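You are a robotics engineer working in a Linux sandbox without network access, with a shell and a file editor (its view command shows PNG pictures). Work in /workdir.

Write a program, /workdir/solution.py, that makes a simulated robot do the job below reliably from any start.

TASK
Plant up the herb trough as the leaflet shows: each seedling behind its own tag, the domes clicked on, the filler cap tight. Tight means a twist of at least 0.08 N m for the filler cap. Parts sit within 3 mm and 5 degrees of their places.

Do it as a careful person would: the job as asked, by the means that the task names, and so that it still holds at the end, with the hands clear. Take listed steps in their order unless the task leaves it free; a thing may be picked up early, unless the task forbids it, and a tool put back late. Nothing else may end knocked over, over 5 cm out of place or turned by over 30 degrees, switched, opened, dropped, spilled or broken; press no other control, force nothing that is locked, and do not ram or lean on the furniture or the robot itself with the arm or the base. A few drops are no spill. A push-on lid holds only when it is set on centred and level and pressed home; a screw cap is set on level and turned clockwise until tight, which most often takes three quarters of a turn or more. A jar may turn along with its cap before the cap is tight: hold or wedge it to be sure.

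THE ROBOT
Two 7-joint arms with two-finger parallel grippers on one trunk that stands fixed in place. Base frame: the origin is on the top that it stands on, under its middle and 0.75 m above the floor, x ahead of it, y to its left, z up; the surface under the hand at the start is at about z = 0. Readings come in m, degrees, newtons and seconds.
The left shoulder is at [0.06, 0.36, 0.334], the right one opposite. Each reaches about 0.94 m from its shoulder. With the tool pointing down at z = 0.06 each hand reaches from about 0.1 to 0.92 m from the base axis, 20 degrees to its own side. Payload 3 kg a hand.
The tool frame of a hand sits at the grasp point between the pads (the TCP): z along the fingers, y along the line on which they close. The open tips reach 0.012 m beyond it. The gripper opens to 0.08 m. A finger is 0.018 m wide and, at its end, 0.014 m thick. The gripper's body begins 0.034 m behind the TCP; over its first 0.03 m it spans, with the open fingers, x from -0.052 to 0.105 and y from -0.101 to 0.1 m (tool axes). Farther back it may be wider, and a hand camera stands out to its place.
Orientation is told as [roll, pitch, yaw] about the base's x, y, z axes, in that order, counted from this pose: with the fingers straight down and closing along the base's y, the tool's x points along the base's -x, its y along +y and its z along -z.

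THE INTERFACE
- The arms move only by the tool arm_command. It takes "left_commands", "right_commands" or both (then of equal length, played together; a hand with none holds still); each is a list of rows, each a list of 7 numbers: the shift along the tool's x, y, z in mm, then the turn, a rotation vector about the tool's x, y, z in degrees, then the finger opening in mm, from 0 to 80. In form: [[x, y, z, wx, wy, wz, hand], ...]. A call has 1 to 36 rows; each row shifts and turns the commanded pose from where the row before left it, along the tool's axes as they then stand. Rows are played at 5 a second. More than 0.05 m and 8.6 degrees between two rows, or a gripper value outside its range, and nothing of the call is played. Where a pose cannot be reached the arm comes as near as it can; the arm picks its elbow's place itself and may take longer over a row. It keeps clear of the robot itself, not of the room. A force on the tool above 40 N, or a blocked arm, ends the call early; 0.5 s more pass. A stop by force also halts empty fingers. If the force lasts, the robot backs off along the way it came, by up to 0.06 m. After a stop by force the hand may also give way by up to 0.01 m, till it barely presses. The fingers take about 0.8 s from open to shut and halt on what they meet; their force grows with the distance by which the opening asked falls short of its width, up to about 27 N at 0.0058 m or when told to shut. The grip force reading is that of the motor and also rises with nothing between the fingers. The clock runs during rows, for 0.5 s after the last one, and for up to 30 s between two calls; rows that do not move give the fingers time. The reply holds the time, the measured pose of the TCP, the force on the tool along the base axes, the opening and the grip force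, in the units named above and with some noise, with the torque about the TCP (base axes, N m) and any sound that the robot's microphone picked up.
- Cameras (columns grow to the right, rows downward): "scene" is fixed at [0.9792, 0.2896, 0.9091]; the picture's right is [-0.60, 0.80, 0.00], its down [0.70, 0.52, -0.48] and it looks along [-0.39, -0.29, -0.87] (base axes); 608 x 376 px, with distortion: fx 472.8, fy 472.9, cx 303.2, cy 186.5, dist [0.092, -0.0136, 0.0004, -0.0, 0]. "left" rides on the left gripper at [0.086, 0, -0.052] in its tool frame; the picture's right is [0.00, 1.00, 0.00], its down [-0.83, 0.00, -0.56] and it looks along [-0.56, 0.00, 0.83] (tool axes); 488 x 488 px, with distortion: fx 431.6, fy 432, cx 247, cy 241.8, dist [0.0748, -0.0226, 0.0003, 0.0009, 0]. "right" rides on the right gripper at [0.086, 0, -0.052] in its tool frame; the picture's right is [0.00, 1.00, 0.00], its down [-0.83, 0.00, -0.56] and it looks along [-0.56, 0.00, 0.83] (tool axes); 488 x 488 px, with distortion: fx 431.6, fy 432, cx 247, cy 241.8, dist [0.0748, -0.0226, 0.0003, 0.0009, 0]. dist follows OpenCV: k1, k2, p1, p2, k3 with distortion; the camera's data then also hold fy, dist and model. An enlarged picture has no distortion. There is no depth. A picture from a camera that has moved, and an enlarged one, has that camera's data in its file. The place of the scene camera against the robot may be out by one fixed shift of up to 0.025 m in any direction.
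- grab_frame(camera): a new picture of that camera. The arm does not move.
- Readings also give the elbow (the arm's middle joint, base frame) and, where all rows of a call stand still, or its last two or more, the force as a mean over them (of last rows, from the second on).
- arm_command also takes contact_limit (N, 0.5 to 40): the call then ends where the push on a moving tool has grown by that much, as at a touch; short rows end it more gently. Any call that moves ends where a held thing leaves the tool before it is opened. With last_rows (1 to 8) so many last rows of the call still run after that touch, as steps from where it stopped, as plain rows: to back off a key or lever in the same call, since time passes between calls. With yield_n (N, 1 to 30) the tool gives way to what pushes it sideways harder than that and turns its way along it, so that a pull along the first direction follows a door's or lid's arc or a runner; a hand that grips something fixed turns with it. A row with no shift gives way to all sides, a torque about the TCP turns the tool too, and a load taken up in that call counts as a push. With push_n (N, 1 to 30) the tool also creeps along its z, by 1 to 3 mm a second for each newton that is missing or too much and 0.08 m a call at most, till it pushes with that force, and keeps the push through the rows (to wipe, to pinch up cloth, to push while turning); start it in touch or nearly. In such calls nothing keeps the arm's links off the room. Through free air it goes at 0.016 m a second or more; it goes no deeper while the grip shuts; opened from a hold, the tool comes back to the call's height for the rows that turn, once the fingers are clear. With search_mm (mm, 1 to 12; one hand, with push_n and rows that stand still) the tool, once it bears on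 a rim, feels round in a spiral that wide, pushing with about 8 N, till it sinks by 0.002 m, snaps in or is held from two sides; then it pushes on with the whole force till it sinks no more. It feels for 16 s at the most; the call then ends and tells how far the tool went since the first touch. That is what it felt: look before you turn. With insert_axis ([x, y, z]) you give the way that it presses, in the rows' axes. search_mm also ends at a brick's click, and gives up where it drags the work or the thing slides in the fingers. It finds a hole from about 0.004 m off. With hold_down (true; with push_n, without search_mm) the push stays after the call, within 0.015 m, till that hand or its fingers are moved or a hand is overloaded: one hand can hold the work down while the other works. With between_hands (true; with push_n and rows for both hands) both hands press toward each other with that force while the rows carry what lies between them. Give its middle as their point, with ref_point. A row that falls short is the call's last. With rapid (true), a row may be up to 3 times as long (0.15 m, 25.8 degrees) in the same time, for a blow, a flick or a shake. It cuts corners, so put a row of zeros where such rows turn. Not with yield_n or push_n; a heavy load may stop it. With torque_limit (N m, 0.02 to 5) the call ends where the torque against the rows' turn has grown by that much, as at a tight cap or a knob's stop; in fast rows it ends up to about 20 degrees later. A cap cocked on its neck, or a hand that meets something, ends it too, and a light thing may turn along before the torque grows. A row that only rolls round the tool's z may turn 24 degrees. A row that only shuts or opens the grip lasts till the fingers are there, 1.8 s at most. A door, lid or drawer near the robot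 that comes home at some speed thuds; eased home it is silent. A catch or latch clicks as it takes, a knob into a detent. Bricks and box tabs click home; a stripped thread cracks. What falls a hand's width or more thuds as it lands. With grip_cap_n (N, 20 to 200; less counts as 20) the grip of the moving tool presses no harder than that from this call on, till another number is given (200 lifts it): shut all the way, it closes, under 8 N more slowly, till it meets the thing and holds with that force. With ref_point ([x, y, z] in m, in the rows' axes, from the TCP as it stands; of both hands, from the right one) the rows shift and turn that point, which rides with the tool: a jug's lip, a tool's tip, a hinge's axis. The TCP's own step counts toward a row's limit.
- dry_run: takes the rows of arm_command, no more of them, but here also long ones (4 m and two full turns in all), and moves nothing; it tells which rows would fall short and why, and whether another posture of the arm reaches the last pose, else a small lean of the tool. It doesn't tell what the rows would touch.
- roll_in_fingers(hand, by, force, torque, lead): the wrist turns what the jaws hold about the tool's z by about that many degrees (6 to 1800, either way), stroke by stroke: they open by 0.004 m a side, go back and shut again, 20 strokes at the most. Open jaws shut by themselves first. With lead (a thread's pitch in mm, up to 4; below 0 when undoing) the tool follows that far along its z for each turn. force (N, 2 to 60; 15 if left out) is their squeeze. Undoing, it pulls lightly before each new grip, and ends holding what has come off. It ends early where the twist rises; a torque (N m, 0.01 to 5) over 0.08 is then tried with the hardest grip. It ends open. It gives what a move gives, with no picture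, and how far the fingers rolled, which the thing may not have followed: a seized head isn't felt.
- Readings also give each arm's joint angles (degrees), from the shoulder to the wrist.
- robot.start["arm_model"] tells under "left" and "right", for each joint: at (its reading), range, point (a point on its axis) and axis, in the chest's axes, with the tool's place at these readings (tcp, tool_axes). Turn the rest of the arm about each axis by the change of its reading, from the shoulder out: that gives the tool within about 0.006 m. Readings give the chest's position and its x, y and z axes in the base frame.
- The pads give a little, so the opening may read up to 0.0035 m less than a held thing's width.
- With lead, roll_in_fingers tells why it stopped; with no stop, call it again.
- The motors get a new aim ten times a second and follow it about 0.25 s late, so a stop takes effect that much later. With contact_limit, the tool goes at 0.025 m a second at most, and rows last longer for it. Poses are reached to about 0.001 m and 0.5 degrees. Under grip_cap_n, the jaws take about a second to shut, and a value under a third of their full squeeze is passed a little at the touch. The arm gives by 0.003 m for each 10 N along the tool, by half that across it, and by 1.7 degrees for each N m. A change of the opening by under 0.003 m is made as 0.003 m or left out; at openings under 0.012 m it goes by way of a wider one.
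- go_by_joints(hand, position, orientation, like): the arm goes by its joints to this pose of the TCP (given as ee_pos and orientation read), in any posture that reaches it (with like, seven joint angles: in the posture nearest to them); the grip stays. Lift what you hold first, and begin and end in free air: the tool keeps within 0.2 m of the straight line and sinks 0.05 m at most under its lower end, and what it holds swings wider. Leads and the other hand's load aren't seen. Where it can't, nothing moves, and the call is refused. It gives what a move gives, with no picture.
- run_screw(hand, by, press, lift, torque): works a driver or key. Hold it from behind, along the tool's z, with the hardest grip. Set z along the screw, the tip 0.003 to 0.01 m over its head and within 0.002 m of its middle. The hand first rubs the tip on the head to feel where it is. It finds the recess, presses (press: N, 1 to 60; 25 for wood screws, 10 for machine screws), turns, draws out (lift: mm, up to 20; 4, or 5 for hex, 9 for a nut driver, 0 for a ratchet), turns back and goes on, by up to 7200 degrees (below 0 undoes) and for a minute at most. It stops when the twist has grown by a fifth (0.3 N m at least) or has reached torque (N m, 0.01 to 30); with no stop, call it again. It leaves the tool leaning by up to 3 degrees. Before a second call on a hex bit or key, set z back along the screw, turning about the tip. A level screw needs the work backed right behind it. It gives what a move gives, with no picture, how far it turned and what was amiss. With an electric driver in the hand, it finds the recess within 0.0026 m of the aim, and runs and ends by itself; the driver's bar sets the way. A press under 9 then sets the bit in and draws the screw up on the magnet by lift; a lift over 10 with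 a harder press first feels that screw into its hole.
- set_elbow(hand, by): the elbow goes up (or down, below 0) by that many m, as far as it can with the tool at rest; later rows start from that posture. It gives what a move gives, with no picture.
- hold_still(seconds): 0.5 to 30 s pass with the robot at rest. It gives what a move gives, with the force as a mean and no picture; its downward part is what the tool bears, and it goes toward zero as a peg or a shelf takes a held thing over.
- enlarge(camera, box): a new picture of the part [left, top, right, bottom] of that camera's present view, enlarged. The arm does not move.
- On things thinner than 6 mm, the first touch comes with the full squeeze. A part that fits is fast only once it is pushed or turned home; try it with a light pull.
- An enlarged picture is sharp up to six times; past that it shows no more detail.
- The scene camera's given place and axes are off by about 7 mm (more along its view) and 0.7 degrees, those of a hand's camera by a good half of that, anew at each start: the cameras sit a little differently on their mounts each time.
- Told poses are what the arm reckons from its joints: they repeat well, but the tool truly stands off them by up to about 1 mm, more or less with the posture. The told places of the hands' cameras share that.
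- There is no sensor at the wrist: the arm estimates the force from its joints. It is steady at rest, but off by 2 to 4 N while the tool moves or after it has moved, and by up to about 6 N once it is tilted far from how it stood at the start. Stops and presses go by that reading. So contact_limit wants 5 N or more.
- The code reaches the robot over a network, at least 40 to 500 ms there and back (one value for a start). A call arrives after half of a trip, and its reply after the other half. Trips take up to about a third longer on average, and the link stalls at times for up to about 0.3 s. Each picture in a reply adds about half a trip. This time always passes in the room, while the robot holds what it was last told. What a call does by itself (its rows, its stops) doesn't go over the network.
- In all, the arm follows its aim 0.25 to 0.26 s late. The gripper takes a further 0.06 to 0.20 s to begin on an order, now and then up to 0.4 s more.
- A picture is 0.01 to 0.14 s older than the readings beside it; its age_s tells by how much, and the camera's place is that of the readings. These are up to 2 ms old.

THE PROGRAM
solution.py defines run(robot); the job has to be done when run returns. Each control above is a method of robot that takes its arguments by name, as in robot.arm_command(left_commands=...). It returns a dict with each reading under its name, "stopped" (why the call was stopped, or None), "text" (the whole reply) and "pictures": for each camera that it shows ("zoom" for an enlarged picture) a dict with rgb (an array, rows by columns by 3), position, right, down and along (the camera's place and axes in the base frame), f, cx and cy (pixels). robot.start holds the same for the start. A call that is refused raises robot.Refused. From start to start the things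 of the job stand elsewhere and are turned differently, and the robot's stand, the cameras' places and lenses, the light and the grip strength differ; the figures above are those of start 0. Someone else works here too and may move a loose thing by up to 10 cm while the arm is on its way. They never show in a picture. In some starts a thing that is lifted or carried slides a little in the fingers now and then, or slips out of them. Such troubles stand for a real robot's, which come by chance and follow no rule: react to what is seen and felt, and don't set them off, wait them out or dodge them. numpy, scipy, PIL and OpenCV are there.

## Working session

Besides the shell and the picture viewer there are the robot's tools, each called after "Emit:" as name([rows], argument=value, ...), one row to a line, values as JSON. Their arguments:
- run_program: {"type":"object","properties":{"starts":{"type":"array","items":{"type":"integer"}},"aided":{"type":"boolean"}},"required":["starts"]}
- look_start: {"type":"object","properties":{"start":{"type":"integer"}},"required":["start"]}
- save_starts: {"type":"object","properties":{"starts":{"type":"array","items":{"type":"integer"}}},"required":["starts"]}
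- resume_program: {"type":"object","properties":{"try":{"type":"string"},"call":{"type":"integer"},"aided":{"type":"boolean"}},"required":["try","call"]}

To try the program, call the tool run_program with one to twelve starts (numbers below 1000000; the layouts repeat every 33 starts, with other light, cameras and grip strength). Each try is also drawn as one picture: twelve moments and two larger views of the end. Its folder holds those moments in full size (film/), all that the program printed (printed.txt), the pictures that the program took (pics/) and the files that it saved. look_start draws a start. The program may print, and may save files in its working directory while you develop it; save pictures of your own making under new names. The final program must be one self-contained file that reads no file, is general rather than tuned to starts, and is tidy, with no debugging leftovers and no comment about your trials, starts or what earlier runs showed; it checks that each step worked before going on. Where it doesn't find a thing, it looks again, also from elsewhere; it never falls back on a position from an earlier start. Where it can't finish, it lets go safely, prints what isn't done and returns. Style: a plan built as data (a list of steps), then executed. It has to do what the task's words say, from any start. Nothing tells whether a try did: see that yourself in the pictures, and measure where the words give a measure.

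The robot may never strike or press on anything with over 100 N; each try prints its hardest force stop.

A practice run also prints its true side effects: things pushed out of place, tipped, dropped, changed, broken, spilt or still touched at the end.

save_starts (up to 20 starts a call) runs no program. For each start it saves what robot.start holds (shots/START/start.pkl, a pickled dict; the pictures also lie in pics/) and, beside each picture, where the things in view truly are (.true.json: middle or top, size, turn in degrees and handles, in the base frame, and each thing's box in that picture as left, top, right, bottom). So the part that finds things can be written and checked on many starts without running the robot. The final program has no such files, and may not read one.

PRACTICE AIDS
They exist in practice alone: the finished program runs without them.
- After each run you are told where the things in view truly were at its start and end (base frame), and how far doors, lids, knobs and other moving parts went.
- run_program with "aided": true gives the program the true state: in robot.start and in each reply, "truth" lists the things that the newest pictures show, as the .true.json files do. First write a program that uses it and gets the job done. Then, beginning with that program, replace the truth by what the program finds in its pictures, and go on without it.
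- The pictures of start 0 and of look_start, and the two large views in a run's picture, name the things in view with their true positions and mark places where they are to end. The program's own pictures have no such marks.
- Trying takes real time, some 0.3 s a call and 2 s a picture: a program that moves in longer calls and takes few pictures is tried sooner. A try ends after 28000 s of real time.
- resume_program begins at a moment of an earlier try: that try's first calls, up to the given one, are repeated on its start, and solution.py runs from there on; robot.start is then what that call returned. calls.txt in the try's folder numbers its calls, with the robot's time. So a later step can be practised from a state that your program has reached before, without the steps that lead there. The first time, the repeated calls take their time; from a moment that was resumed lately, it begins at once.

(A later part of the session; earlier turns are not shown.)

```bash
cd /workdir && cat src/c_vision.py
```

```text
# ---------------------------------------------------------------- pictures

def camera_pose(picture):
    pose = shift(*(1000 * np.asarray(picture["position"])))
    axes = np.column_stack([picture["right"], picture["down"], picture["along"]])
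    pose[:3, :3] = Rotation.from_matrix(axes).as_matrix()
    return pose


def sampled(image, pixels):
    """The image's values at a table of pixel positions."""
    return cv2.remap(image, pixels.astype(np.float32), None, cv2.INTER_LINEAR,
                     borderMode=cv2.BORDER_REPLICATE)


class View:
    """One picture of a hand camera."""

    def __init__(self, picture, trim, fingers):
        self.picture, self.fingers = picture, fingers
        self.rgb = picture["rgb"].astype(np.float32) + 12
        self.log = np.log(self.rgb)
        self.told = camera_pose(picture)
        self.pose = self.told @ trim
        self.eye = self.pose[:3, 3]
        self.slopes = {}

    def project(self, points, camera=None):
        local = carry(inv(self.pose if camera is None else camera), points)
        x, y = np.clip(local[:, :2] / np.maximum(local[:, 2:], 1.0), -9, 9).T
        lens = self.picture
        k1, k2, p1, p2, k3 = lens.get("dist", np.zeros(5))
        r2 = np.minimum(x * x + y * y, 1.0)
        bulge = 1 + r2 * (k1 + r2 * (k2 + r2 * k3)) + 2 * p1 * y + 2 * p2 * x
        return np.c_[lens["cx"] + lens["f"] * (x * bulge + p2 * r2),
                     lens["cy"] + lens.get("fy", lens["f"]) * (y * bulge + p1 * r2)]

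    def onto(self, pixels, height):
        """The points at that height which show at these pixels."""
        lens = self.picture
        flat = (np.reshape(pixels, (-1, 1, 2)) - (lens["cx"], lens["cy"])) / lens["f"]
        flat = cv2.undistortPoints(flat, np.eye(3), lens.get("dist"))[:, 0]
        lines = np.c_[flat, np.ones(len(flat))] @ self.pose[:3, :3].T
        return self.eye + lines * (height - self.eye[2]) / np.minimum(lines[:, 2:], -0.05)

    @cached_property
    def colours(self):
        """Each pixel's paint values; the wood's yellow tells how washed out the picture is."""
        soft = cv2.GaussianBlur(self.log, (0, 0), 0.8)
        hues, light = soft[..., ::2] - soft[..., 1:2], soft.mean(axis=2)
        vividness = np.clip(np.percentile(hues[..., 1], 15) / -0.4, 0.7, 1.1)
        return np.dstack([hues / vividness, light - np.median(light)])

    def painted(self, paint):
        """1 where the picture has that paint, else 0."""
        return cv2.inRange(self.colours, *np.array(PAINTS[paint], float)) & 1

    def scale(self, point):
        """Pixels for each mm at that point."""
        return self.picture["f"] / max(carry(inv(self.pose), point)[2], 60.0)

    def off_axis(self, point):
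        x, y, z = carry(inv(self.pose), point)
        return heading((z, np.hypot(x, y)))

    def shows(self, points, others=()):
        """Which points lie in the picture, hidden neither by the fingers nor by other things."""
        pixels = self.project(points)
        free = ((pixels > 4) & (pixels < np.array(self.rgb.shape[1::-1]) - 5)).all(axis=1)
        for finger in self.fingers:
            free &= finger.entry(self.eye, points, 0.0) > 0
        for other in others:
            back = inv(other.pose)
            eye, local = carry(back, self.eye), carry(back, points)
            lines = (local - eye) / norm(local - eye, axis=1, keepdims=True)
            near = norm(np.cross(lines, other.shape.middle - eye), axis=1) < other.shape.radius
            for solid in other.shape.solids if near.any() else ():
                free[near] &= solid.entry(eye, local[near], 1.5) > -5
        return free

    def bare(self, points, radius):
        """Which points on the ground have nothing but plain wood within that radius."""
        plain = self.painted("wood") & (np.hypot(*self.slope(2)).max(axis=2) < 0.16)
        plain[[0, -1]] = plain[:, [0, -1]] = 0
        rooms = sampled(cv2.distanceTransform(plain, cv2.DIST_L2, 3), self.project(points)[None])[0]
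        return rooms * self.eye[2] / self.picture["f"] > radius

    def slope(self, blur):
        """Steps of the log colours across columns and rows, at that blur."""
        if blur not in self.slopes:
            soft = cv2.GaussianBlur(self.log, (0, 0), blur) * 2.5 * np.hypot(blur, 1)
            self.slopes[blur] = [np.gradient(soft, axis=a).astype(np.float32) for a in (1, 0)]
        return self.slopes[blur]


class Outline:
    """Points along the edges that a shape at some pose should show in a view."""

    def __init__(self, view, shape, pose, others):
        self.view, self.scale = view, view.scale(carry(pose, shape.middle))
        loops = list(shape.marks)
        for solid in shape.solids:
            if solid.tint is not None:
                pixels = view.project(carry(pose, solid.points)).astype(np.float32)
                rim = cv2.convexHull(pixels, returnPoints=False).ravel()
                loops.append(Loop(solid.points[rim], solid.tint, owner=solid))
        spacing = np.clip(shape.radius * self.scale / 22, 2.0, 7.0)
        parts = [self.along(shape, pose, spacing / (3 if loop.tint is MINT else 1), loop)
                 for loop in loops]
        points, normals, tints, doubts = (np.concatenate(column) for column in zip(*parts))
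        shown = view.shows(carry(pose, points), others)
        self.seen = float(shown.sum() / max(len(shown), 1))
        self.points, self.normals, self.tints = points[shown], normals[shown], tints[shown]
        self.doubts = doubts[shown]
        self.pixels = view.project(carry(pose, self.points))
        self.found, self.contrast = self.pixels, np.zeros(len(self.points))

    def along(self, shape, pose, spacing, loop):
        """Points on a loop, with outward normals, tints and the width of wall seen beside them."""
        def project(points):
            return self.view.project(carry(pose, points))

        pixels = project(loop.points)
        sides = np.roll(pixels, -1, axis=0) - pixels
        edges = np.roll(loop.points, -1, axis=0) - loop.points
        lengths = np.minimum(norm(sides, axis=1), 2 * self.scale * norm(edges, axis=1)) + 1e-6
        stations = np.interp(np.arange(spacing / 2, lengths.sum(), spacing),
                             np.r_[0, lengths.cumsum()], np.arange(len(pixels) + 1))
        index = stations.astype(int)
        points = loop.points[index] + (stations - index)[:, None] * edges[index]
        ahead = project(points + 1e-3 * edges[index]) - project(points)
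        sense = np.sign(np.sum(pixels[:, 0] * sides[:, 1] - pixels[:, 1] * sides[:, 0]))
        normals = sense * ahead[:, ::-1] * (1, -1) / (norm(ahead, axis=1, keepdims=True) + 1e-12)
        wall = project(points - (0, 0, loop.wall)) - project(points)
        doubts = np.sum(wall * normals, axis=1).clip(0, None) / self.scale + 0.4 * (loop.tint is GLASS)
        eye, free = carry(inv(pose), self.view.eye), np.ones(len(points), bool)
        for solid in shape.solids:
            if solid is not loop.owner:
                entry = solid.entry(eye, points, -0.2)
                free &= np.isinf(entry) if solid.tint is loop.tint else entry > 0
        return points[free], normals[free], np.tile(loop.tint, (free.sum(), 1, 1)), doubts[free]

    def slide(self, reach):
        """Matches the outline as a whole, at its best shift within that many mm."""
        if len(self.points) < 8:
            return 0.0
        blur = int(np.ceil(reach * self.scale / 9))
        steps = np.arange(-9, 10) * reach * self.scale / 9
        shifts = np.array([s for s in itertools.product(steps, steps) if norm(s) <= steps[-1]])
        drops = 0
        for slope, normal in zip(self.view.slope(blur), self.normals.T):
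            values = sampled(slope, self.pixels[:, None] + shifts)
            drops = drops - values @ (self.tints * normal[:, None, None]).swapaxes(1, 2)
        merits = np.tanh(2 * np.maximum(drops[..., 0], drops[..., 1])).clip(-0.3, None).mean(axis=0)
        self.found = self.pixels + shifts[merits.argmax()]
        self.contrast = np.ones(len(self.points))
        return float(merits.max())

    def snap(self, reach):
        """Matches each point to the best edge within that many mm across the outline."""
        reach = max(2.0, reach * self.scale)
        across = np.arange(-2 * int(reach + 4), 2 * int(reach + 4) + 1) / 2
        grid = self.pixels[:, None] + across[:, None] * self.normals[:, None]
        sideways = (self.normals[:, ::-1] * (1, -1))[:, None]
        colours = sum(sampled(self.view.rgb, grid + k * sideways) for k in (-1, 0, 1))
        slopes = gaussian_filter1d(colours, 2, axis=1, order=1) / colours.mean(1, keepdims=True)
        drops = (-7 * slopes @ self.tints.swapaxes(1, 2)).max(axis=2)
        before, here, after = drops[:, :-2], drops[:, 1:-1], drops[:, 2:]
        across = across[1:-1]
        peaks = (here > before) & (here >= after) & (here > 0) & (abs(across) <= reach)
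        merits = peaks * np.tanh(2 * here) * np.exp(-(across / reach) ** 2)
        best = np.arange(len(here)), merits.argmax(axis=1)
        bend = np.minimum(before - 2 * here + after, -1e-6)
        offsets = np.where(peaks, across + (before - after) / bend / 4, 0)[best]
        self.found = self.pixels + offsets[:, None] * self.normals
        self.contrast = (peaks * here)[best]

    def misses(self, pose, camera=None):
        """How far each point lies from its match, in mm."""
        pixels = self.view.project(carry(pose, self.points), camera)
        return np.sum((pixels - self.found) * self.normals, axis=1) / self.scale

    def weights(self, misses, reach):
        """Weak and stray matches count less, and one outline counts like a dozen measurements."""
        trust = np.clip(self.contrast / 0.4, 0, 1) ** 2
        trust = trust / (1 + (misses / max(reach / 3, 0.6 / self.scale)) ** 2)
        return np.sqrt(trust * 12 / max(len(trust), 60)) / (0.1 + 0.15 / self.scale + self.doubts / 2)

    def agreement(self, pose, camera=None):
        """The share of the outline that lies on a clear edge, with all its sides counted alike."""
        close = abs(self.misses(pose, camera)) < 0.4 + 0.7 / self.scale + self.doubts
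        sides = np.round(np.arctan2(*self.normals.T) * 4 / np.pi).astype(int) % 8
        shares = 1 / (np.bincount(sides)[sides] + len(sides) / 10)
        return float(np.average(close * np.clip(self.contrast / 0.2 - 0.6, 0, 1), weights=shares))


def leeway(position, angle, axes=np.eye(4), pivot=(0, 0, 0)):
    """Weighs a pose's change: how far its pivot may be off along and about each of the axes."""
    sigmas = np.r_[np.broadcast_to(position, 3), np.broadcast_to(angle, 3)]
    lever = np.eye(6)
    lever[:3, 3:] = np.radians(np.cross(np.eye(3), pivot)).T
    return np.kron(np.eye(2), axes[:3, :3].T) @ lever / sigmas[:, None]


def descend(misses, weights, prior, start, rounds=4):
    """Robust Gauss-Newton steps on misses(x), with x drawn toward zero by the prior."""
    x = np.array(start, float)
    for _ in range(rounds):
        now = misses(x)
        rates = np.column_stack([(misses(x + 0.01 * e) - now) / 0.01 for e in np.eye(len(x))])
        w = weights(now)
        x -= np.linalg.lstsq(np.vstack([rates * w[:, None], prior]), np.r_[now * w, prior @ x],
                             rcond=None)[0]
    return x


@dataclass
class Sighting:
    shape: Shape
    pose: np.ndarray
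    outline: Outline
    score: float = 0.0


def score_of(sighting):
    return sighting.score


def fit(view, shape, guess, prior, others=(), reach=0.0):
    """The pose near the guess at which the shape's edges lie best on those in the picture."""
    x, pose = np.zeros(6), guess
    for match, span_mm in [(Outline.slide, reach)] * bool(reach) + [
            (Outline.snap, mm) for mm in (3.0, 2.0, 1.2, 0.8)]:
        outline = Outline(view, shape, pose, others)
        if len(outline.points) < 8:
            return Sighting(shape, guess, outline)
        match(outline, span_mm)
        loose = 9 * span_mm if match is Outline.slide else span_mm
        x = descend(lambda step: outline.misses(nudged(guess, step)),
                    lambda misses: outline.weights(misses, loose), prior, x, 3)
        pose = nudged(guess, x)
    return Sighting(shape, pose, outline, outline.agreement(pose))


def fit_afresh(view, shape, guess, prior, others, reach):
    """The best fit from several depths, for a guess that may be well off."""
    ray = (guess[:3, 3] - view.eye) / norm(guess[:3, 3] - view.eye)
    depths = (0, -9, 9) if shape.radius > 100 else (0,)
    roughs = [fit(view, shape, shift(*depth * ray) @ guess, prior, others, reach) for depth in depths]
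    return max((fit(view, shape, rough.pose, prior, others) for rough in roughs), key=score_of)


def camera_trim(sightings):
    """The camera's offset from its told place, and the pose, that best explain the sightings."""
    outlines, first = [sighting.outline for sighting in sightings], sightings[0].pose
    cuts = np.cumsum([len(outline.points) for outline in outlines])[:-1]

    def misses(x):
        return np.concatenate([outline.misses(nudged(first, x[:6]),
                                              outline.view.told @ nudged(np.eye(4), x[6:]))
                               for outline in outlines])

    def weights(values):
        return np.concatenate([outline.weights(part, reach)
                               for outline, part in zip(outlines, np.split(values, cuts))])

    x, prior = np.zeros(12), np.diag(1 / np.array([30] * 6 + [4, 4, 8] + [0.5] * 3))
    for reach in (100, 3, 1):
        x = descend(misses, weights, prior, x)
    pose, trim = nudged(first, x[:6]), nudged(np.eye(4), x[6:])
    if min(outline.agreement(pose, outline.view.told @ trim) for outline in outlines) < 0.55:
        raise Trouble("the views of the deck do not agree")
    return trim, pose


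# ---------------------------------------------------------------- finding things

FLOOR = 5.0  # height of the trays' floors above the table
GRID = box(range(300, 760, 20), range(-700, 700, 20), (FLOOR,))


def aloft(shape, pose):
    """Whether a thing rests on other things rather than on the ground."""
    return shape is DECK or shape.lowest(pose) > 17


def rested(shape, pose):
    """The pose set straight if it nearly is, and moved until the thing touches the ground."""
    if aloft(shape, pose):
        return pose
    return shape.laid(upright(pose) if tilt_of(pose) < 10 else pose, FLOOR * (shape is not TROUGH))


def resting_leeway(shape, pose):
    """How a loose thing may be placed, given the way in which it rests."""
    if shape is TROUGH:
        return leeway((15, 15, 3), (0.1, 0.1, 10))
    if aloft(shape, pose):
        return leeway(20, 8)
    if tilt_of(pose) > 45:
        return leeway((15, 15, 4), (0.5, 7, 15), turn(z=heading(pose[:, 2])))
    return leeway((15, 15, 0.15 if RACK.solids[0] in shape.solids else 3), (0.7, 0.7, 10))


def oblong_guesses(view, kind, base):
    """Poses at that height which put a corner of the thing on a corner of an area of its paint."""
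    scale = view.picture["f"] / (view.eye[2] - base - kind.level)
    mask = cv2.morphologyEx(view.painted(kind.paint), cv2.MORPH_OPEN, np.ones((3, 3)))
    mask = cv2.morphologyEx(mask, cv2.MORPH_CLOSE, np.ones((5, 5)))
    half = kind.shape.corners.max(axis=0)
    for contour in cv2.findContours(mask, cv2.RETR_EXTERNAL, cv2.CHAIN_APPROX_SIMPLE)[0]:
        if cv2.contourArea(cv2.convexHull(contour)) < 6000 * scale ** 2:
            continue
        corners = view.onto(cv2.approxPolyDP(contour, 3, True), base + kind.level)
        guesses = []
        for a, b in zip(corners, np.roll(corners, -1, axis=0)):
            for quarter in range(4) if norm(b - a) > 60 else ():
                along, across = half[quarter % 2], half[1 - quarter % 2]
                guesses += [(kind.shape, shift(*end[:2], base) @ turn(z=heading(b - a))
                             @ shift(way * along, across) @ turn(z=90 * quarter))
                            for end, way in ((a, 1), (b, -1))]
        yield guesses


def patches(view, kind):
    """The pixels at the most striking patches of the kind's paint."""
    size = kind.patch * view.picture["f"] / (view.eye[2] - kind.level)
    mask = view.painted(kind.paint).astype(np.float32)
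    bumps = cv2.GaussianBlur(mask, (0, 0), 0.7 * size) - cv2.GaussianBlur(mask, (0, 0), 1.6 * size)
    peaks = np.argwhere((bumps > 0.03) & (bumps == cv2.dilate(bumps, np.ones((int(2 * size),) * 2))))
    edges = cv2.GaussianBlur(np.hypot(*view.slope(2)).max(axis=2), (0, 0), size)
    return [peak[::-1] for peak in sorted(map(tuple, peaks),
                                          key=lambda peak: -bumps[peak] * edges[peak] ** 2)[:10]]


def rests_on_ground(kind):
    """The shapes and poses in which a small thing may stand or lie on the table."""
    shape = kind.shape
    lying = [(shape, shape.laid(turn(z=yaw) @ shape.fallen, FLOOR)) for yaw in range(0, 360, 20)]
    if kind.standing:
        return [(kind.standing, shift(z=6) @ turn(z=yaw)) for yaw in range(0, 180, 15)] + lying
    return [(shape, shift(z=FLOOR))] + lying


def rests_on_deck(kind):
    """Likewise for a thing that has fallen on the trough, where it may lean or sit in a hole."""
    shape = kind.shape
    yaws = range(0, 180, 20) if kind.standing else (0,)
    return [(shape, shift(z=DECK_LEVEL + up) @ turn(z=yaw)) for up in (-38, -10, 5) for yaw in yaws
            ] + [(shape, shape.laid(turn(z=yaw) @ turn(x=tilt), DECK_LEVEL + up))
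                 for tilt, up in ((25, -10), (55, 0), (85, 5)) for yaw in range(0, 360, 20)]


def patch_guesses(view, kind, others, trough):
    """For each patch of the thing's paint, the ways in which it could rest there."""
    def on_trough(point):
        return trough is not None and all(abs(carry(inv(trough), point)[:2]) < (145, 60))

    for pixel in patches(view, kind):
        for rests in (rests_on_ground, rests_on_deck):
            guesses = []
            for shape, rest in rests(kind):
                mark = view.onto(pixel, kind.mark(rest)[2])
                if (rests is rests_on_ground or on_trough(mark[0])) and view.shows(mark, others)[0]:
                    guesses.append((shape, shift(*(mark[0] - kind.mark(rest))) @ rest))
            yield guesses


def clash(sighting, kind, other):
    """Whether a known thing takes up the place of a new sighting."""
    if aloft(sighting.shape, sighting.pose) and (other.state == "seated" or other.shape is TROUGH):
        return other.kind.patch and norm(kind.mark(sighting.pose) - other.kind.mark(other.pose)) < 20
    for a, b in ((sighting, other), (other, sighting)):
        middle = carry(inv(b.pose) @ a.pose, a.shape.middle) - b.shape.middle
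        if np.all(abs(middle) < b.shape.corners.max(axis=0) - b.shape.middle + 4):
            return sighting.shape is not TROUGH or other.state != "seated"
    return False


def paint_share(sighting, kind):
    """How much of the part that should bear the kind's paint does so."""
    view = sighting.outline.view
    pixels = view.project(carry(sighting.pose, sighting.shape.solids[0].points))
    area = np.zeros(view.rgb.shape[:2], np.uint8)
    cv2.fillConvexPoly(area, cv2.convexHull(pixels.round().astype(np.int32)), 1)
    return float((area & view.painted(kind.paint)).sum() / max(area.sum(), 1))


def credit(sighting, kind):
    """How much speaks for a new sighting; 0 if it is not to be believed."""
    outline, paint = sighting.outline, paint_share(sighting, kind)
    clear = outline.normals[outline.contrast > 0.2]
    cornered = np.linalg.eigvalsh(clear.T @ clear)[0] > (1.5 if kind.standing else 4)
    seen, painted = (0.75, 0.1) if kind.patch else (0.1, 0.1) if kind.shape is LEAFLET else (0.45, 0.04)
    if sighting.score < 0.62 or outline.seen < seen or paint < painted or not cornered:
        return 0.0
    return sighting.score + 0.3 * outline.seen + 0.5 * paint


def search(view, kind, others, trough=None):
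    """Believable sightings of that kind in a picture taken from above, with their credit.

    Given the trough's pose, the thing is looked for on top of that as well.
    """
    def promise(guess):
        outline = Outline(view, *guess, ())
        return outline.slide(reach) * min(1.0, 0.5 + outline.seen)

    if kind.patch:
        reach, groups = 9.0, patch_guesses(view, kind, others, trough)
    else:
        bases = (0,) if kind.shape is not DECK else (20,) if trough is None else (20, DECK_LEVEL + 5)
        reach, groups = 14.0, [group for base in bases for group in oblong_guesses(view, kind, base)]
    found = []
    for guesses in groups:
        tries = []
        for shape, pose in sorted(guesses, key=promise)[-3:]:
            pose = fit(view, shape, pose, resting_leeway(shape, pose), others, reach).pose
            tries.append(fit(view, shape, pose, resting_leeway(shape, pose), others))
        found += [(credit(sighting, kind), kind, sighting) for sighting in tries]
    return [entry for entry in found if entry[0]]


class Scene:
    """What is known of the things on the table."""

    def __init__(self):
        self.things = [Thing(kind, kind.shape) for kind in KINDS.values()
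                       for _ in range(len(HOLES) if kind.name in ("pot", "dome") else 1)]
        self.trough, self.deck, self.leaflet = self.things[:3]
        self.sites = []  # where things were found; the table reaches at least that far
        self.bare = np.zeros(len(GRID), bool)  # where the ground has been seen to be flat

    def known(self, *but):
        return [thing for thing in self.things if thing.pose is not None and thing not in but]

    def missing(self):
        return [thing for thing in self.things if thing.pose is None]

    def obstacles(self, *but):
        return np.vstack([np.empty((0, 3))] + [carry(thing.pose, thing.shape.skin)
                                               for thing in self.known(*but)])

    def put(self, thing, pose):
        """Notes a thing's pose; the seated deck takes along all that is seated."""
        if thing is self.deck and thing.state == "seated":
            for rider in self.known(thing):
                if rider.state == "seated" or rider is self.trough:
                    rider.pose = pose @ inv(thing.pose) @ rider.pose
        thing.pose = pose

    def vacate(self, thing):
        """Notes the rack that a tag leaves behind as it is picked up."""
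        if thing.shape is thing.kind.standing:
            self.things.append(Thing(thing.kind, RACK, thing.pose, "fixed"))
            thing.shape = thing.kind.shape

    def free_spots(self, thing):
        """Places on bare ground, well apart, where the thing could be put; the roomiest first."""
        hull = cv2.convexHull(np.float32(self.sites))
        around = self.obstacles(thing)
        rooms = [((norm((around - spot)[:, :2], axis=1) - around[:, 2] / 3).min(), *spot)
                 for spot in GRID[self.bare] if cv2.pointPolygonTest(hull, spot[:2], False) > 0]
        spots = []
        for room, *spot in sorted(rooms, reverse=True):
            if room > 30 and all(apart(shift(*spot), other) > 55 for other in [thing.pose, *spots]):
                spots.append(shift(*spot))
        return sorted(spots[:14], key=lambda spot: apart(spot, thing.pose) > 330)[:6]

    def follow(self, view, thing):
        """Looks for a thing where it was last seen."""
        if thing.state == "held":
            return fit_afresh(view, thing.shape, thing.pose, leeway(2, 1.5), (), reach=6)
        guess = rested(thing.shape, thing.pose)
        return fit_afresh(view, thing.shape, guess, resting_leeway(thing.shape, guess),
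                          self.known(thing), reach=14)

    def take_in(self, *views):
        """Checks on the loose things in these pictures, finds missing and moved ones, and gives
        all that it saw."""
        loose = [thing for thing in self.known(self.leaflet) if thing.state == "loose"]
        seen, gone = set(), set()
        for view in views:
            self.bare |= view.bare(GRID, 38)
            for thing in loose:
                sighting = self.follow(view, thing)
                if sighting.outline.seen > 0.75 and credit(sighting, thing.kind):
                    thing.pose = sighting.pose
                    seen.add(thing)
                elif sighting.outline.seen > 0.75:
                    gone.add(thing)
        unsure = [thing for thing in loose if thing not in seen and (
            thing in gone or thing.kind.patch and any(apart(thing.pose, view.pose) < 300
                                                      for view in views))]
        for small in (False, True):
            wanted = [thing for thing in self.missing() + unsure if bool(thing.kind.patch) == small]
            seen |= self.find(views, wanted, gone - seen)
        for thing, view in itertools.product(gone - seen, views):
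            if thing.pose is not None and view.off_axis(thing.pose[:3, 3]) < 20:
                thing.pose = None
        return seen

    def find(self, views, wanted, gone):
        """Gives new sightings to the wanted things, of which some have left their places."""
        def doubt(thing):
            return 0 if thing.pose is None else 1 if thing in gone else apart(thing.pose, sighting.pose)

        entries, found = [], set()
        for kind, view in itertools.product(KINDS.values(), views):
            if any(thing.kind is kind for thing in wanted):
                lost = any(thing.kind is kind for thing in [*self.missing(), *gone])
                entries += search(view, kind, self.known(*gone), self.trough.pose if lost else None)
        for _, kind, sighting in sorted(entries, key=lambda entry: -entry[0]):
            thing = min((thing for thing in wanted if thing.kind is kind and thing not in found),
                        key=doubt, default=None)
            if thing and doubt(thing) < 130 and not any(
                    clash(sighting, kind, other) for other in self.known(thing, *(gone - found))):
                thing.shape, thing.pose = sighting.shape, sighting.pose
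                found.add(thing)
                self.sites.append(thing.pose[:2, 3])
        return found
```

```bash
cd /workdir && cat src/d_arm.py
```

```text
# ---------------------------------------------------------------- arms

WRIST_MIDDLE = {"left": -45.0, "right": 45.0}
WRIST_SWING = 150.0
STRETCH = (235.0, 712.0)  # least and greatest distance from the shoulder to the wrist
GIVE = 0.35  # mm that the arm gives for each newton along the tool
BODY = ([(-21, -103, -110), (21, 103, -34)], [(-52, -18, -110), (-28, 18, -45)],
        [(21, -22, -110), (112, 22, -48)], [(85, -22, -48), (106, 22, -40)],
        [(-65, -65, -290), (65, 65, -110)])  # boxes round the gripper, the camera and the wrist
BODY_CORNERS = np.vstack([box(*np.transpose(each)) for each in BODY])


def finger_points(width, side, margin):
    y = np.array([-margin, 14 + margin, 25 + margin]) + width / 2
    return np.vstack([box((-9 - margin, 9 + margin), side * y[:2], (12 + margin,)),
                      box((-11 - margin, 11 + margin), side * y[::2], (-22, -34))])


def hand_boxes(width):
    """Low and high corners of boxes round the fingers and the hand's body (tool frame)."""
    y = width / 2
    fingers = [np.sort([(-9, side * y, top), (9, side * (y + thick), bottom)], axis=0)
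               for side in (-1, 1) for thick, top, bottom in ((14, 12, -6), (19, -6, -14),
                                                              (25, -14, -34))]
    return [*fingers, *BODY]


def clearance(pose, boxes, obstacles):
    """Least distance from these boxes of a hand at that pose to the obstacles, up to 30 mm."""
    points = carry(inv(pose), obstacles)
    points = points[np.all((points > np.min(boxes, axis=(0, 1)) - 30)
                           & (points < np.max(boxes, axis=(0, 1)) + 30), axis=1)]
    gaps = [np.maximum(low - points, points - high) for low, high in np.array(boxes)]
    return min((norm(gap.clip(0, None), axis=1) + gap.max(axis=1).clip(None, 0)).min(initial=30.0)
               for gap in gaps)


class Arm:
    """One arm with its gripper and camera."""

    def __init__(self, robot, side):
        self.robot, self.side = robot, side
        self.read(robot.start)
        self.opening = 80.0
        self.shoulder = 1000 * np.add(robot.start["chest position"],
                                      robot.start["arm_model"][side]["point"][0])
        self.rest = shift(400, 1.55 * self.shoulder[1], 360) @ DOWN
        self.mount = inv(self.pose) @ camera_pose(robot.start["pictures"][side])
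        self.trim = None  # how the camera truly sits against its told place
        self.load, self.grasp = None, None  # the held thing, and its pose in the tool frame
        self.hold, self.origin = None, None  # how it is held, and where it may be put back

    def read(self, reply):
        roll, pitch, yaw = reply[self.side + "_orientation"]
        self.pose = (shift(*(1000 * np.array(reply[self.side + "_ee_pos"])))
                     @ turn(z=yaw) @ turn(y=pitch) @ turn(x=roll) @ DOWN)
        self.force = np.array(reply[self.side + "_contact_force"])
        self.width = 1000 * reply[self.side + "_grip_width"]
        self.stopped = reply["stopped"] or ""
        self.text = reply["text"]

    def fingers(self, margin):
        return [Solid(carry(self.pose, finger_points(self.width, side, margin))) for side in (-1, 1)]

    def look(self, *other_fingers):
        picture = self.robot.grab_frame(camera=self.side)["pictures"][self.side]
        self.pose = camera_pose(picture) @ inv(self.mount)
        if self.load:
            self.load.pose = self.pose @ self.grasp
        margin, trim = (7.0, np.eye(4)) if self.trim is None else (0.7, self.trim)
        return View(picture, trim, [*self.fingers(margin), *other_fingers])

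    def azimuth(self, pose):
        return heading(pose[:3, 3] - self.shoulder)

    def facing(self, place, yaw, pitch, distance):
        """The tool pose from which the camera looks at that place."""
        tool = turn(z=yaw) @ turn(y=pitch) @ DOWN
        return shift(*(place[:3, 3] - carry(tool @ self.mount, [0, 0, distance]))) @ tool

    def wrist(self, pose):
        """Where the wrist's middle joint is."""
        axis, homeward = pose[:3, 2], (self.shoulder - pose[:3, 3]) * (1, 1, 0)
        aside = homeward - (homeward @ axis) * axis
        return carry(pose, [0, 0, -207]) + 88 * aside / norm(aside)

    def wrist_turn(self, pose):
        """Roughly how far the last joint stands from the middle of its range."""
        return wrapped(yaw_of(pose @ DOWN) - self.azimuth(pose) - WRIST_MIDDLE[self.side])

    def strain(self, pose):
        """0 for a pose that is easy to reach, 1 or more at the arm's limits."""
        to_shoulder = self.shoulder - carry(pose, [0, 0, -207])
        along = to_shoulder @ pose[:3, 2]
        stretch = np.hypot(along, norm(to_shoulder - along * pose[:3, 2]) - 88)
        return max(abs(2 * (stretch - STRETCH[0]) / np.ptp(STRETCH) - 1) ** 4,
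                   (self.wrist_turn(pose) / WRIST_SWING) ** 2)

    def between(self, start, goal, step, ease=False):
        """Poses on the way to the goal, turning the way round that the wrist allows."""
        leans = [lean_and_yaw(pose @ DOWN)[0] for pose in (start, goal)]
        yaws = [self.wrist_turn(pose) + self.azimuth(pose) + WRIST_MIDDLE[self.side]
                for pose in (start, goal)]
        way = goal[:3, 3] - start[:3, 3]
        angle = abs(yaws[1] - yaws[0]) + norm(leans[1] - leans[0])
        rows = max(norm(way) / step, angle / min(8.0, step), 1e-3)
        shares = np.linspace(0, 1, int(np.ceil(rows * (np.pi / 2 if ease else 1))) + 1)[1:]
        if ease:
            shares = (1 - np.cos(np.pi * shares)) / 2
        return [shift(*(start[:3, 3] + s * way)) @ turn(*(leans[0] + s * (leans[1] - leans[0])))
                @ turn(z=yaws[0] + s * (yaws[1] - yaws[0])) @ DOWN for s in shares]

    def route(self, goals, step, ease=False):
        """Poses through the goals; the last lies whole mm and half degrees away, as the arm moves."""
        last = goals[-1]
        whole = np.r_[(last - self.pose)[:3, 3].round(), (2 * turn_of(last @ inv(self.pose))).round() / 2]
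        poses = [self.pose]
        for goal in [*goals[:-1], nudged(self.pose, whole)]:
            poses += self.between(poses[-1], goal, step, ease)
        return poses[1:]

    def commands(self, start, poses):
        steps = [inv(a) @ b for a, b in zip([start, *poses], poses)]
        rows = [[*map(float, step[:3, 3]), *map(float, turn_of(step)), self.opening] for step in steps]
        return {self.side + "_commands": rows}

    def can_reach(self, *goals):
        poses = [self.pose]
        for goal in goals:
            poses += self.between(poses[-1], goal, 40.0)[::-3][::-1]
        return "fall short" not in self.robot.dry_run(**self.commands(self.pose, poses[1:]))["text"]

    def play(self, poses, **options):
        """Goes through these poses, until something stops the arm."""
        poses = [self.pose, *poses]
        for first in range(0, len(poses) - 1, 36):
            commands = self.commands(poses[first], poses[first + 1:first + 37])
            self.read(self.robot.arm_command(**commands, **options))
            if self.stopped:
                break

    def move(self, *goals):
        """Moves through free air."""
        for _ in range(2):
            route = self.route(goals, 30.0 if self.load else 45.0, ease=True)
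            self.play(route + route[-1:])
            goals, off = goals[-1:], inv(self.pose) @ goals[-1]
            if self.stopped or norm(off[:3, 3]) > 20 or norm(turn_of(off)) > 6:
                raise Trouble(self.stopped or f"the {self.side} hand fell short of its goal")
            if norm(off[:3, 3]) < 5 and norm(turn_of(off)) < 2:
                break

    def lower(self, goal, step, limit):
        """Moves slowly, and tells whether a push of so many newtons ended the move."""
        self.play(self.route([goal], step), contact_limit=limit)
        return bool(self.stopped)

    def jiggle(self, reach, swing, force):
        """Presses lightly while circling and twisting a little, so that a part finds its way in."""
        shares = np.linspace(0, 1, 36)
        sizes = np.minimum(1.3 * shares, 5 * (1 - shares))
        self.play([self.pose @ shift(size * reach * np.cos(angle), size * reach * np.sin(angle))
                   @ turn(z=size * swing * np.sin(0.6 * angle))
                   for size, angle in zip(sizes, 7 * np.pi * shares)], push_n=force)

    def grip(self, opening):
        self.opening = float(opening)
        self.play([self.pose] * 3)
        if self.stopped:
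            self.play([self.pose] * 3)

    def pinch(self, width):
        """Closes lightly on a soft thing of that width.

        The jaws squeeze hard if asked for much less than the width, and make small changes only
        by chance, so they are asked for a little less again and again until they bear on it.
        """
        for less in np.linspace(0.85, 2.0, 9):
            for self.opening in (width + 3.0, float(width - less)):
                self.play([self.pose])
            if width - 4.5 < self.width < width - 1.1:
                self.grip(self.width + 0.6)
                if width - 4.5 < self.width < width - 1.0:
                    break
```

```bash
cd /workdir && sed -n 1,340p src/e_job.py
```

```text
# ---------------------------------------------------------------- the job

@dataclass(frozen=True)
class Hold:
    """A way of taking a part between the fingers."""
    at: tuple  # the point on the part down to which the fingertips reach
    openings: tuple  # of the fingers, as they come and as they let go
    widths: tuple  # least and greatest opening that is read while the part is held
    leans: tuple = (0,)  # the tool's tilts on the part, about the line on which the fingers close
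    spins: tuple = ()  # the tool's yaws on the part; none for a round part, which takes any
    bite: float = 7.0  # how far leaning fingers reach past the part's axis

    def tool(self, spin, lean):
        """The tool's pose on the part."""
        rise = self.bite * np.cos(np.radians(lean)) + 9 * abs(np.sin(np.radians(lean)))
        return (shift(*self.at) @ shift(z=rise) @ turn(z=spin) @ turn(y=lean)
                @ shift(z=12 - self.bite) @ DOWN)


@dataclass(frozen=True)
class Handling:
    """How a sort of part is taken and set in."""
    fasten: object  # the Job method that takes it the last stretch into its seat
    depth: float  # how far it sinks past what stands around its seat
    play: float  # how far off its foot may be as it enters
    fitting: Hold  # for setting it in
    shifting: tuple = ()  # holds for moving it to a better place
    passing: Hold = None  # for picking it up fallen and passing it to the other hand


@dataclass(frozen=True)
class Step:
    """One part to be fitted."""
    part: str
    seat: tuple  # where it belongs: on the deck, or for the deck on the trough
    handling: Handling


@dataclass
class Grip:
    """A chosen way of taking a thing."""
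    arm: Arm
    thing: Thing
    hold: Hold
    grasp: np.ndarray  # the thing's pose in the tool frame


LOOKOUTS = (  # rounds of the survey: the camera's distance and slant, and the places to look at
    (500, 0, ((500, -140), (390, -330), (520, -450), (470, 110), (510, 290))),
    (500, 0, ((270, -420), (640, -300), (380, -130), (620, -80))),
    (400, -20, ((590, 120), (590, 300), (420, 200), (560, 440))),
    (400, -20, ((520, -620), (550, -400), (550, -200), (550, -10))),
    (500, 0, ((300, 100), (300, 350), (660, 200), (660, -500))),
)
CALIBRATION_VIEWS = ((0, 55, 260), (75, 0, 230), (-75, 0, 230), (0, 20, 340))  # yaw, pitch, distance
SLANTS = (0, -10, 10, -20, 20, -30, 30, -40, -55)
ALL_ROUND = tuple(range(0, 360, 15))
ATTEMPTS = 7


class Job:
    def __init__(self, robot):
        self.robot, self.scene = robot, Scene()
        self.troubles = (Trouble, robot.Refused)
        self.arms = [Arm(robot, side) for side in ("left", "right")]
        self.shunned = []  # tool poses at which a grip has failed in this step

    # ---- getting about

    def travel(self, arm, goal):
        """Goes up, across at the lowest height that clears all things, and down to the goal."""
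        boxes = hand_boxes(arm.opening if not arm.load else arm.width)
        if arm.load:
            corners = carry(arm.grasp, arm.load.shape.corners)
            boxes.append([corners.min(axis=0), corners.max(axis=0)])
        obstacles = self.scene.obstacles(arm.load)
        lowest = min(arm.pose[2, 3], goal[2, 3])
        for height in np.arange(lowest, max(lowest, 420) + 1, 15):
            start, end = (at_height(pose, max(height, pose[2, 3])) for pose in (arm.pose, goal))
            if all(clearance(pose, boxes, obstacles) > 16
                   for pose in [start] + arm.between(start, end, 20.0)):
                break
        arm.move(start, end, goal)

    def call_on(self, arm):
        """Takes any other arm out of this one's way."""
        for other in self.arms:
            if other is not arm and apart(other.pose, other.rest) > 30:
                self.travel(other, other.rest)
        return arm

    def nearest_arm(self, pose):
        """The nearest arm; one with an empty hand and a calibrated camera is preferred."""
        return min(self.arms, key=lambda arm: (
            bool(arm.load), norm(pose[:3, 3] - arm.shoulder) + 200 * (arm.trim is None)))

    # ---- looking

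    def view_from(self, arm, poses):
        """Takes a picture from the first of these poses that is clear and well within reach."""
        obstacles = self.scene.obstacles()
        pose = min(poses, key=lambda pose: (clearance(pose, hand_boxes(80), obstacles) < 25,
                                            max(arm.strain(pose), 0.82)))
        arm.opening = 80.0
        self.travel(self.call_on(arm), pose)
        return arm.look()

    def view_from_above(self, place, distance, slant=0):
        arm, ground = self.nearest_arm(place), at_height(place, 0)
        pitch = tilt_of(arm.mount) + slant
        return self.view_from(arm, [
            arm.facing(ground, arm.azimuth(ground), pitch + more, distance + extra)
            for extra in (0, 60, 120) for more in SLANTS if slant + more >= -40])

    def survey(self, wanted):
        """Looks over the table, from more and more places, until these things are found."""
        for distance, slant, places in LOOKOUTS:
            if any(thing.pose is None for thing in wanted):
                self.scene.take_in(*[self.view_from_above(shift(*place), distance, slant)
                                     for place in places])

    def locate(self, thing):
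        """Makes sure of a thing's place from straight above it; searches for it if it is gone."""
        for _ in range(3):
            self.survey([thing])
            last = thing.pose
            if last is None:
                break
            for distance, slant in ((310 + thing.shape.radius / 2, 0), (420, -20), (500, 0)):
                if thing in self.scene.take_in(self.view_from_above(last, distance, slant)):
                    break
            else:
                thing.pose = None
            if thing.pose is not None and apart(thing.pose, last) < 30:
                return
        raise Trouble(f"the {thing.kind.name} is not to be seen")

    def locate_trough(self):
        """Makes sure of the trough's place; the side with the emblem faces away from the robot."""
        scene = self.scene
        if scene.deck.state == "seated":
            with suppress(Strayed):
                return self.sight_deck(self.view_from_above(scene.deck.pose, 340))
        self.locate(scene.trough)
        scene.trough.pose = shift(*scene.trough.pose[:2, 3]) @ turn(z=yaw_of(scene.trough.pose) % 180)
        if scene.deck.state == "seated":
            scene.put(scene.deck, scene.trough.pose @ shift(z=DECK_LEVEL))

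    def calibrate(self, arm):
        """Finds how the camera sits on its mount, from views of the deck from several sides."""
        deck, sightings = self.scene.deck, []
        for yaw, pitch, distance in CALIBRATION_VIEWS:
            yaw += WRIST_MIDDLE[arm.side] / 3
            view = self.view_from(arm, [
                arm.facing(deck.pose, arm.azimuth(deck.pose) + share * yaw, max(pitch + slant, -15),
                           distance) for slant in SLANTS for share in (1, 0.7, 0.4)])
            sightings.append(fit_afresh(view, DECK, deck.pose, leeway(15, 1),
                                        self.scene.known(deck, self.scene.trough), reach=16))
        sightings = [sighting for sighting in sightings if sighting.score > 0.7]
        if len(sightings) < 3:
            raise Trouble("the deck is not where it was")
        arm.trim, pose = camera_trim(sightings)
        self.scene.put(deck, pose)

    def sight_deck(self, view):
        """Refreshes the seated deck's place from a close view."""
        deck = self.scene.deck
        sighting = fit(view, DECK, deck.pose, leeway((3, 3, 0.4), (0.15, 0.15, 1.5)),
                       self.scene.known(deck, self.scene.trough), reach=7)
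        if sighting.score < 0.5:
            raise Strayed("the trough is not where it was")
        self.scene.put(deck, sighting.pose)

    def sight_load(self, arm, view):
        """Refreshes how the held thing sits in the fingers."""
        thing = arm.load
        shape = PINCHED if thing.shape is SEEDLING else thing.shape

        def fit_from(pose, slides, swing):
            pivot = arm.pose[:3, 3] - pose[:3, 3]
            return fit(view, shape, pose, leeway(slides, (0.5, swing, 0.5), arm.pose, pivot))

        best = fit_from(arm.pose @ arm.grasp, (0.3, 0.7, 0.8), 0.4)
        if best.score < 0.85:
            swings = (0,) if thing.kind.standing else (0, -4, 4, -9, 9, -15, 15)
            slips = [shift(z=-drop) @ arm.pose @ turn(y=swing) @ arm.grasp
                     for drop in (-3, 0, 3, 6, 9) for swing in swings]
            slips.sort(key=lambda pose: Outline(view, shape, pose, ()).slide(1.5))
            slipped = max((fit_from(pose, (0.5, 0.5, 2), 0.4 + max(swings) / 10)
                           for pose in slips[-3:]), key=score_of)
            if slipped.score > best.score + 0.1 + swing_between(slipped.pose, best.pose) / 100:
                best = slipped
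        leafless = best.score < 0.6 and paint_share(best, thing.kind) < 0.04
        if arm.width < 1 or (shape is PINCHED and (best.score < 0.35 or leafless)):
            thing.pose, thing.state, arm.load = thing.shape.laid(thing.pose, FLOOR), "loose", None
            raise Trouble(f"the {thing.kind.name} has slipped out of the fingers")
        if best.score > 0.35:
            thing.pose, arm.grasp = best.pose, inv(arm.pose) @ best.pose

    # ---- choosing a grip

    def merit(self, arm, tool, opening, around):
        """How well the arm can work at that pose among these obstacles; -inf if not at all."""
        strain = max(arm.strain(tool), arm.strain(shift(z=50) @ tool))
        lowest, tilt = carry(tool, BODY_CORNERS)[:, 2].min(), tilt_of(tool @ DOWN)
        failures = sum(apart(pose, tool) < 8 and norm(turn_of(inv(pose) @ tool)) < 20
                       for pose in self.shunned)
        if strain > 1.3 or tilt > 78 or lowest < 16 or arm.wrist(tool)[2] < 110 or failures > 1:
            return -np.inf
        room = min(clearance(pose, hand_boxes(opening), around)
                   for pose in (tool, tool @ shift(z=-25), tool @ shift(z=-55), shift(z=40) @ tool))
        if room < 0 or norm(around - arm.wrist(tool), axis=1).min() < 60:
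            return -np.inf
        return (min(room, 4 + room / 5) - 3 * strain - 4 * failures - tilt / 15
                - max(50 - lowest, 0) / 10 - norm(tool[:3, 3] - arm.shoulder) / 150)

    def approaches(self, arm, thing, pose, tools, opening):
        """Those of these tool poses on the thing that will do, as (merit, pose in the base frame)."""
        around = self.scene.obstacles(thing)
        around = around[norm(around - pose[:3, 3], axis=1) < 380]
        around = np.vstack([around, [0, 0, 0]])
        return [(self.merit(arm, pose @ tool, opening, around), pose @ tool) for tool in tools]

    def choose(self, thing, hold, targets=()):
        """A grip on the thing, and the pose at one of the targets to which that grip can take it."""
        options = []
        for arm, lean in itertools.product(self.arms, hold.leans):
            tools = [hold.tool(spin, lean) for spin in hold.spins or level_spins(thing.pose)]
            picks = self.approaches(arm, thing, thing.pose, tools, hold.openings[0])
            if arm.trim is None or max(merit for merit, _ in picks) == -np.inf:
                continue
            pairs = [] if targets else list(zip(picks, picks))
            for target in targets:
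                tools = [hold.tool(spin, lean) for spin in hold.spins or level_spins(target)]
                places = self.approaches(arm, thing, target, tools, hold.openings[1])
                pairs += zip(picks, places) if hold.spins else itertools.product(picks, places)
            options += [(a + b + min(a, b), arm, lean, pick, place)
                        for (a, pick), (b, place) in pairs if a + b > -np.inf]
        reached = {}
        for _, arm, lean, pick, place in sorted(options, key=lambda option: -option[0]):
            for tool in (pick, place):
                if id(tool) not in reached:
                    reached[id(tool)] = self.call_on(arm).can_reach(shift(z=70) @ tool, tool)
                if not reached[id(tool)]:
                    break
            else:
                if not hold.spins:
                    thing.pose = pick @ inv(hold.tool(0, lean))
                return Grip(arm, thing, hold, inv(pick) @ thing.pose), place @ inv(pick) @ thing.pose
        raise OutOfReach(f"the {thing.kind.name} is out of reach")

    # ---- picking and setting down

    def close_on(self, grip, *other_fingers):
        """Comes at the thing along the fingers, looking twice on the way, and takes it."""
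        arm, thing, hold = grip.arm, grip.thing, grip.hold
        self.shunned.append(thing.pose @ inv(grip.grasp))
        arm.opening = float(hold.openings[0])
        self.travel(arm, thing.pose @ inv(grip.grasp) @ shift(z=-55))
        for back in (24, 0):
            sighting = self.scene.follow(arm.look(*other_fingers), thing)
            if sighting.score > 0.5:
                thing.pose = settled(sighting, thing.pose, hold)
            elif thing.state == "loose":
                raise Trouble(f"the {thing.kind.name} is not where it was")
            goal = thing.pose @ inv(grip.grasp)
            x, y, z = carry(inv(goal), arm.pose[:3, 3])
            if np.hypot(x, y) > 2.5:
                arm.move(goal @ shift(z=z))
            if arm.lower(goal @ shift(z=-back), 4.0, 8):
                if carry(inv(goal), arm.pose[:3, 3])[2] < -5:
                    raise Trouble(f"the hand met something on its way to the {thing.kind.name}")
                arm.move(shift(z=1) @ arm.pose)
        if thing.shape is SEEDLING:
            arm.pinch(2 * SEEDLING.corners[:, 0].max())
        else:
            arm.grip(0)
        if not hold.widths[0] < arm.width < hold.widths[1]:
            arm.grip(hold.openings[0])
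            raise Trouble(f"the fingers did not close on the {thing.kind.name}")
        self.shunned.pop()
        self.scene.vacate(thing)
        arm.load, arm.hold, arm.origin, thing.state = thing, hold, thing.pose, "held"
        arm.grasp = shift(*carry(inv(arm.pose), goal[:3, 3]) * (1, 0, 1)) @ grip.grasp

    def pick(self, grip):
        arm = grip.arm
        self.close_on(grip)
        arm.lower(shift(z=22) @ arm.pose, 4.0, 30)
        arm.move(shift(z=23) @ arm.pose)
        self.sight_load(arm, arm.look())

    def let_go(self, arm, rise=60):
        """Opens the fingers and draws the hand straight up."""
        arm.grip(arm.hold.openings[1])
        arm.load.pose, arm.load.state, arm.load = arm.pose @ arm.grasp, "loose", None
        arm.move(shift(z=rise) @ arm.pose)

    def set_down(self, arm, target):
        """Puts the held thing on the ground at that pose."""
        self.travel(self.call_on(arm), shift(z=35) @ target @ inv(arm.grasp))
        for _ in range(2):
            self.sight_load(arm, arm.look())
            arm.move(shift(z=10) @ target @ inv(arm.grasp))
        arm.lower(shift(z=-FLOOR - 1) @ target @ inv(arm.grasp), 1.0, 6)
        self.let_go(arm, 80)

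    def hand_over(self, giver, hold):
        """Offers the held thing to the other hand, which takes it in that hold."""
        thing, taker = giver.load, next(arm for arm in self.arms if arm is not giver)
        side, angle = np.sign(giver.shoulder[1]), 180 - tilt_of(giver.grasp)
        meeting = shift(520, np.clip(giver.pose[1, 3], -180, 180), 250)
        self.travel(giver, meeting @ turn(x=-side * angle / 2) @ turn(z=-side * 90) @ DOWN)
        self.sight_load(giver, giver.look())
        tool = min((hold.tool(spin, 0) for spin in hold.spins or (90, -90)),
                   key=lambda tool: abs(yaw_of(thing.pose @ tool @ DOWN)))
        taker.opening = float(hold.openings[0])
        self.travel(taker, thing.pose @ tool @ shift(z=-130))
        if not hold.spins:
            thing.pose = thing.pose @ tool @ inv(hold.tool(0, 0))
            tool = hold.tool(0, 0)
        self.close_on(Grip(taker, thing, hold, inv(tool)), *giver.fingers(2.0))
        taker.origin = next(iter(self.scene.free_spots(thing)), at_height(upright(giver.origin), FLOOR))
        giver.load = None
        giver.grip(giver.hold.openings[0])
        giver.move(giver.pose @ shift(z=-90))
        self.sight_load(taker, taker.look())
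        return self.call_on(taker)

    def best_turn(self, arm, target):
        """The target, turned about its axis as suits the hand that holds the thing."""
        tools = [turn(z=spin) @ inv(arm.grasp) for spin in ((0, 180) if arm.hold.spins else ALL_ROUND)]
        places = self.approaches(arm, arm.load, target, tools, arm.hold.openings[1])
        for merit, place in sorted(places, key=lambda place: -place[0]):
            if merit > -np.inf and arm.can_reach(shift(z=70) @ place, place):
                return place @ arm.grasp
        raise Trouble(f"the place of the {arm.load.kind.name} is out of reach")
```

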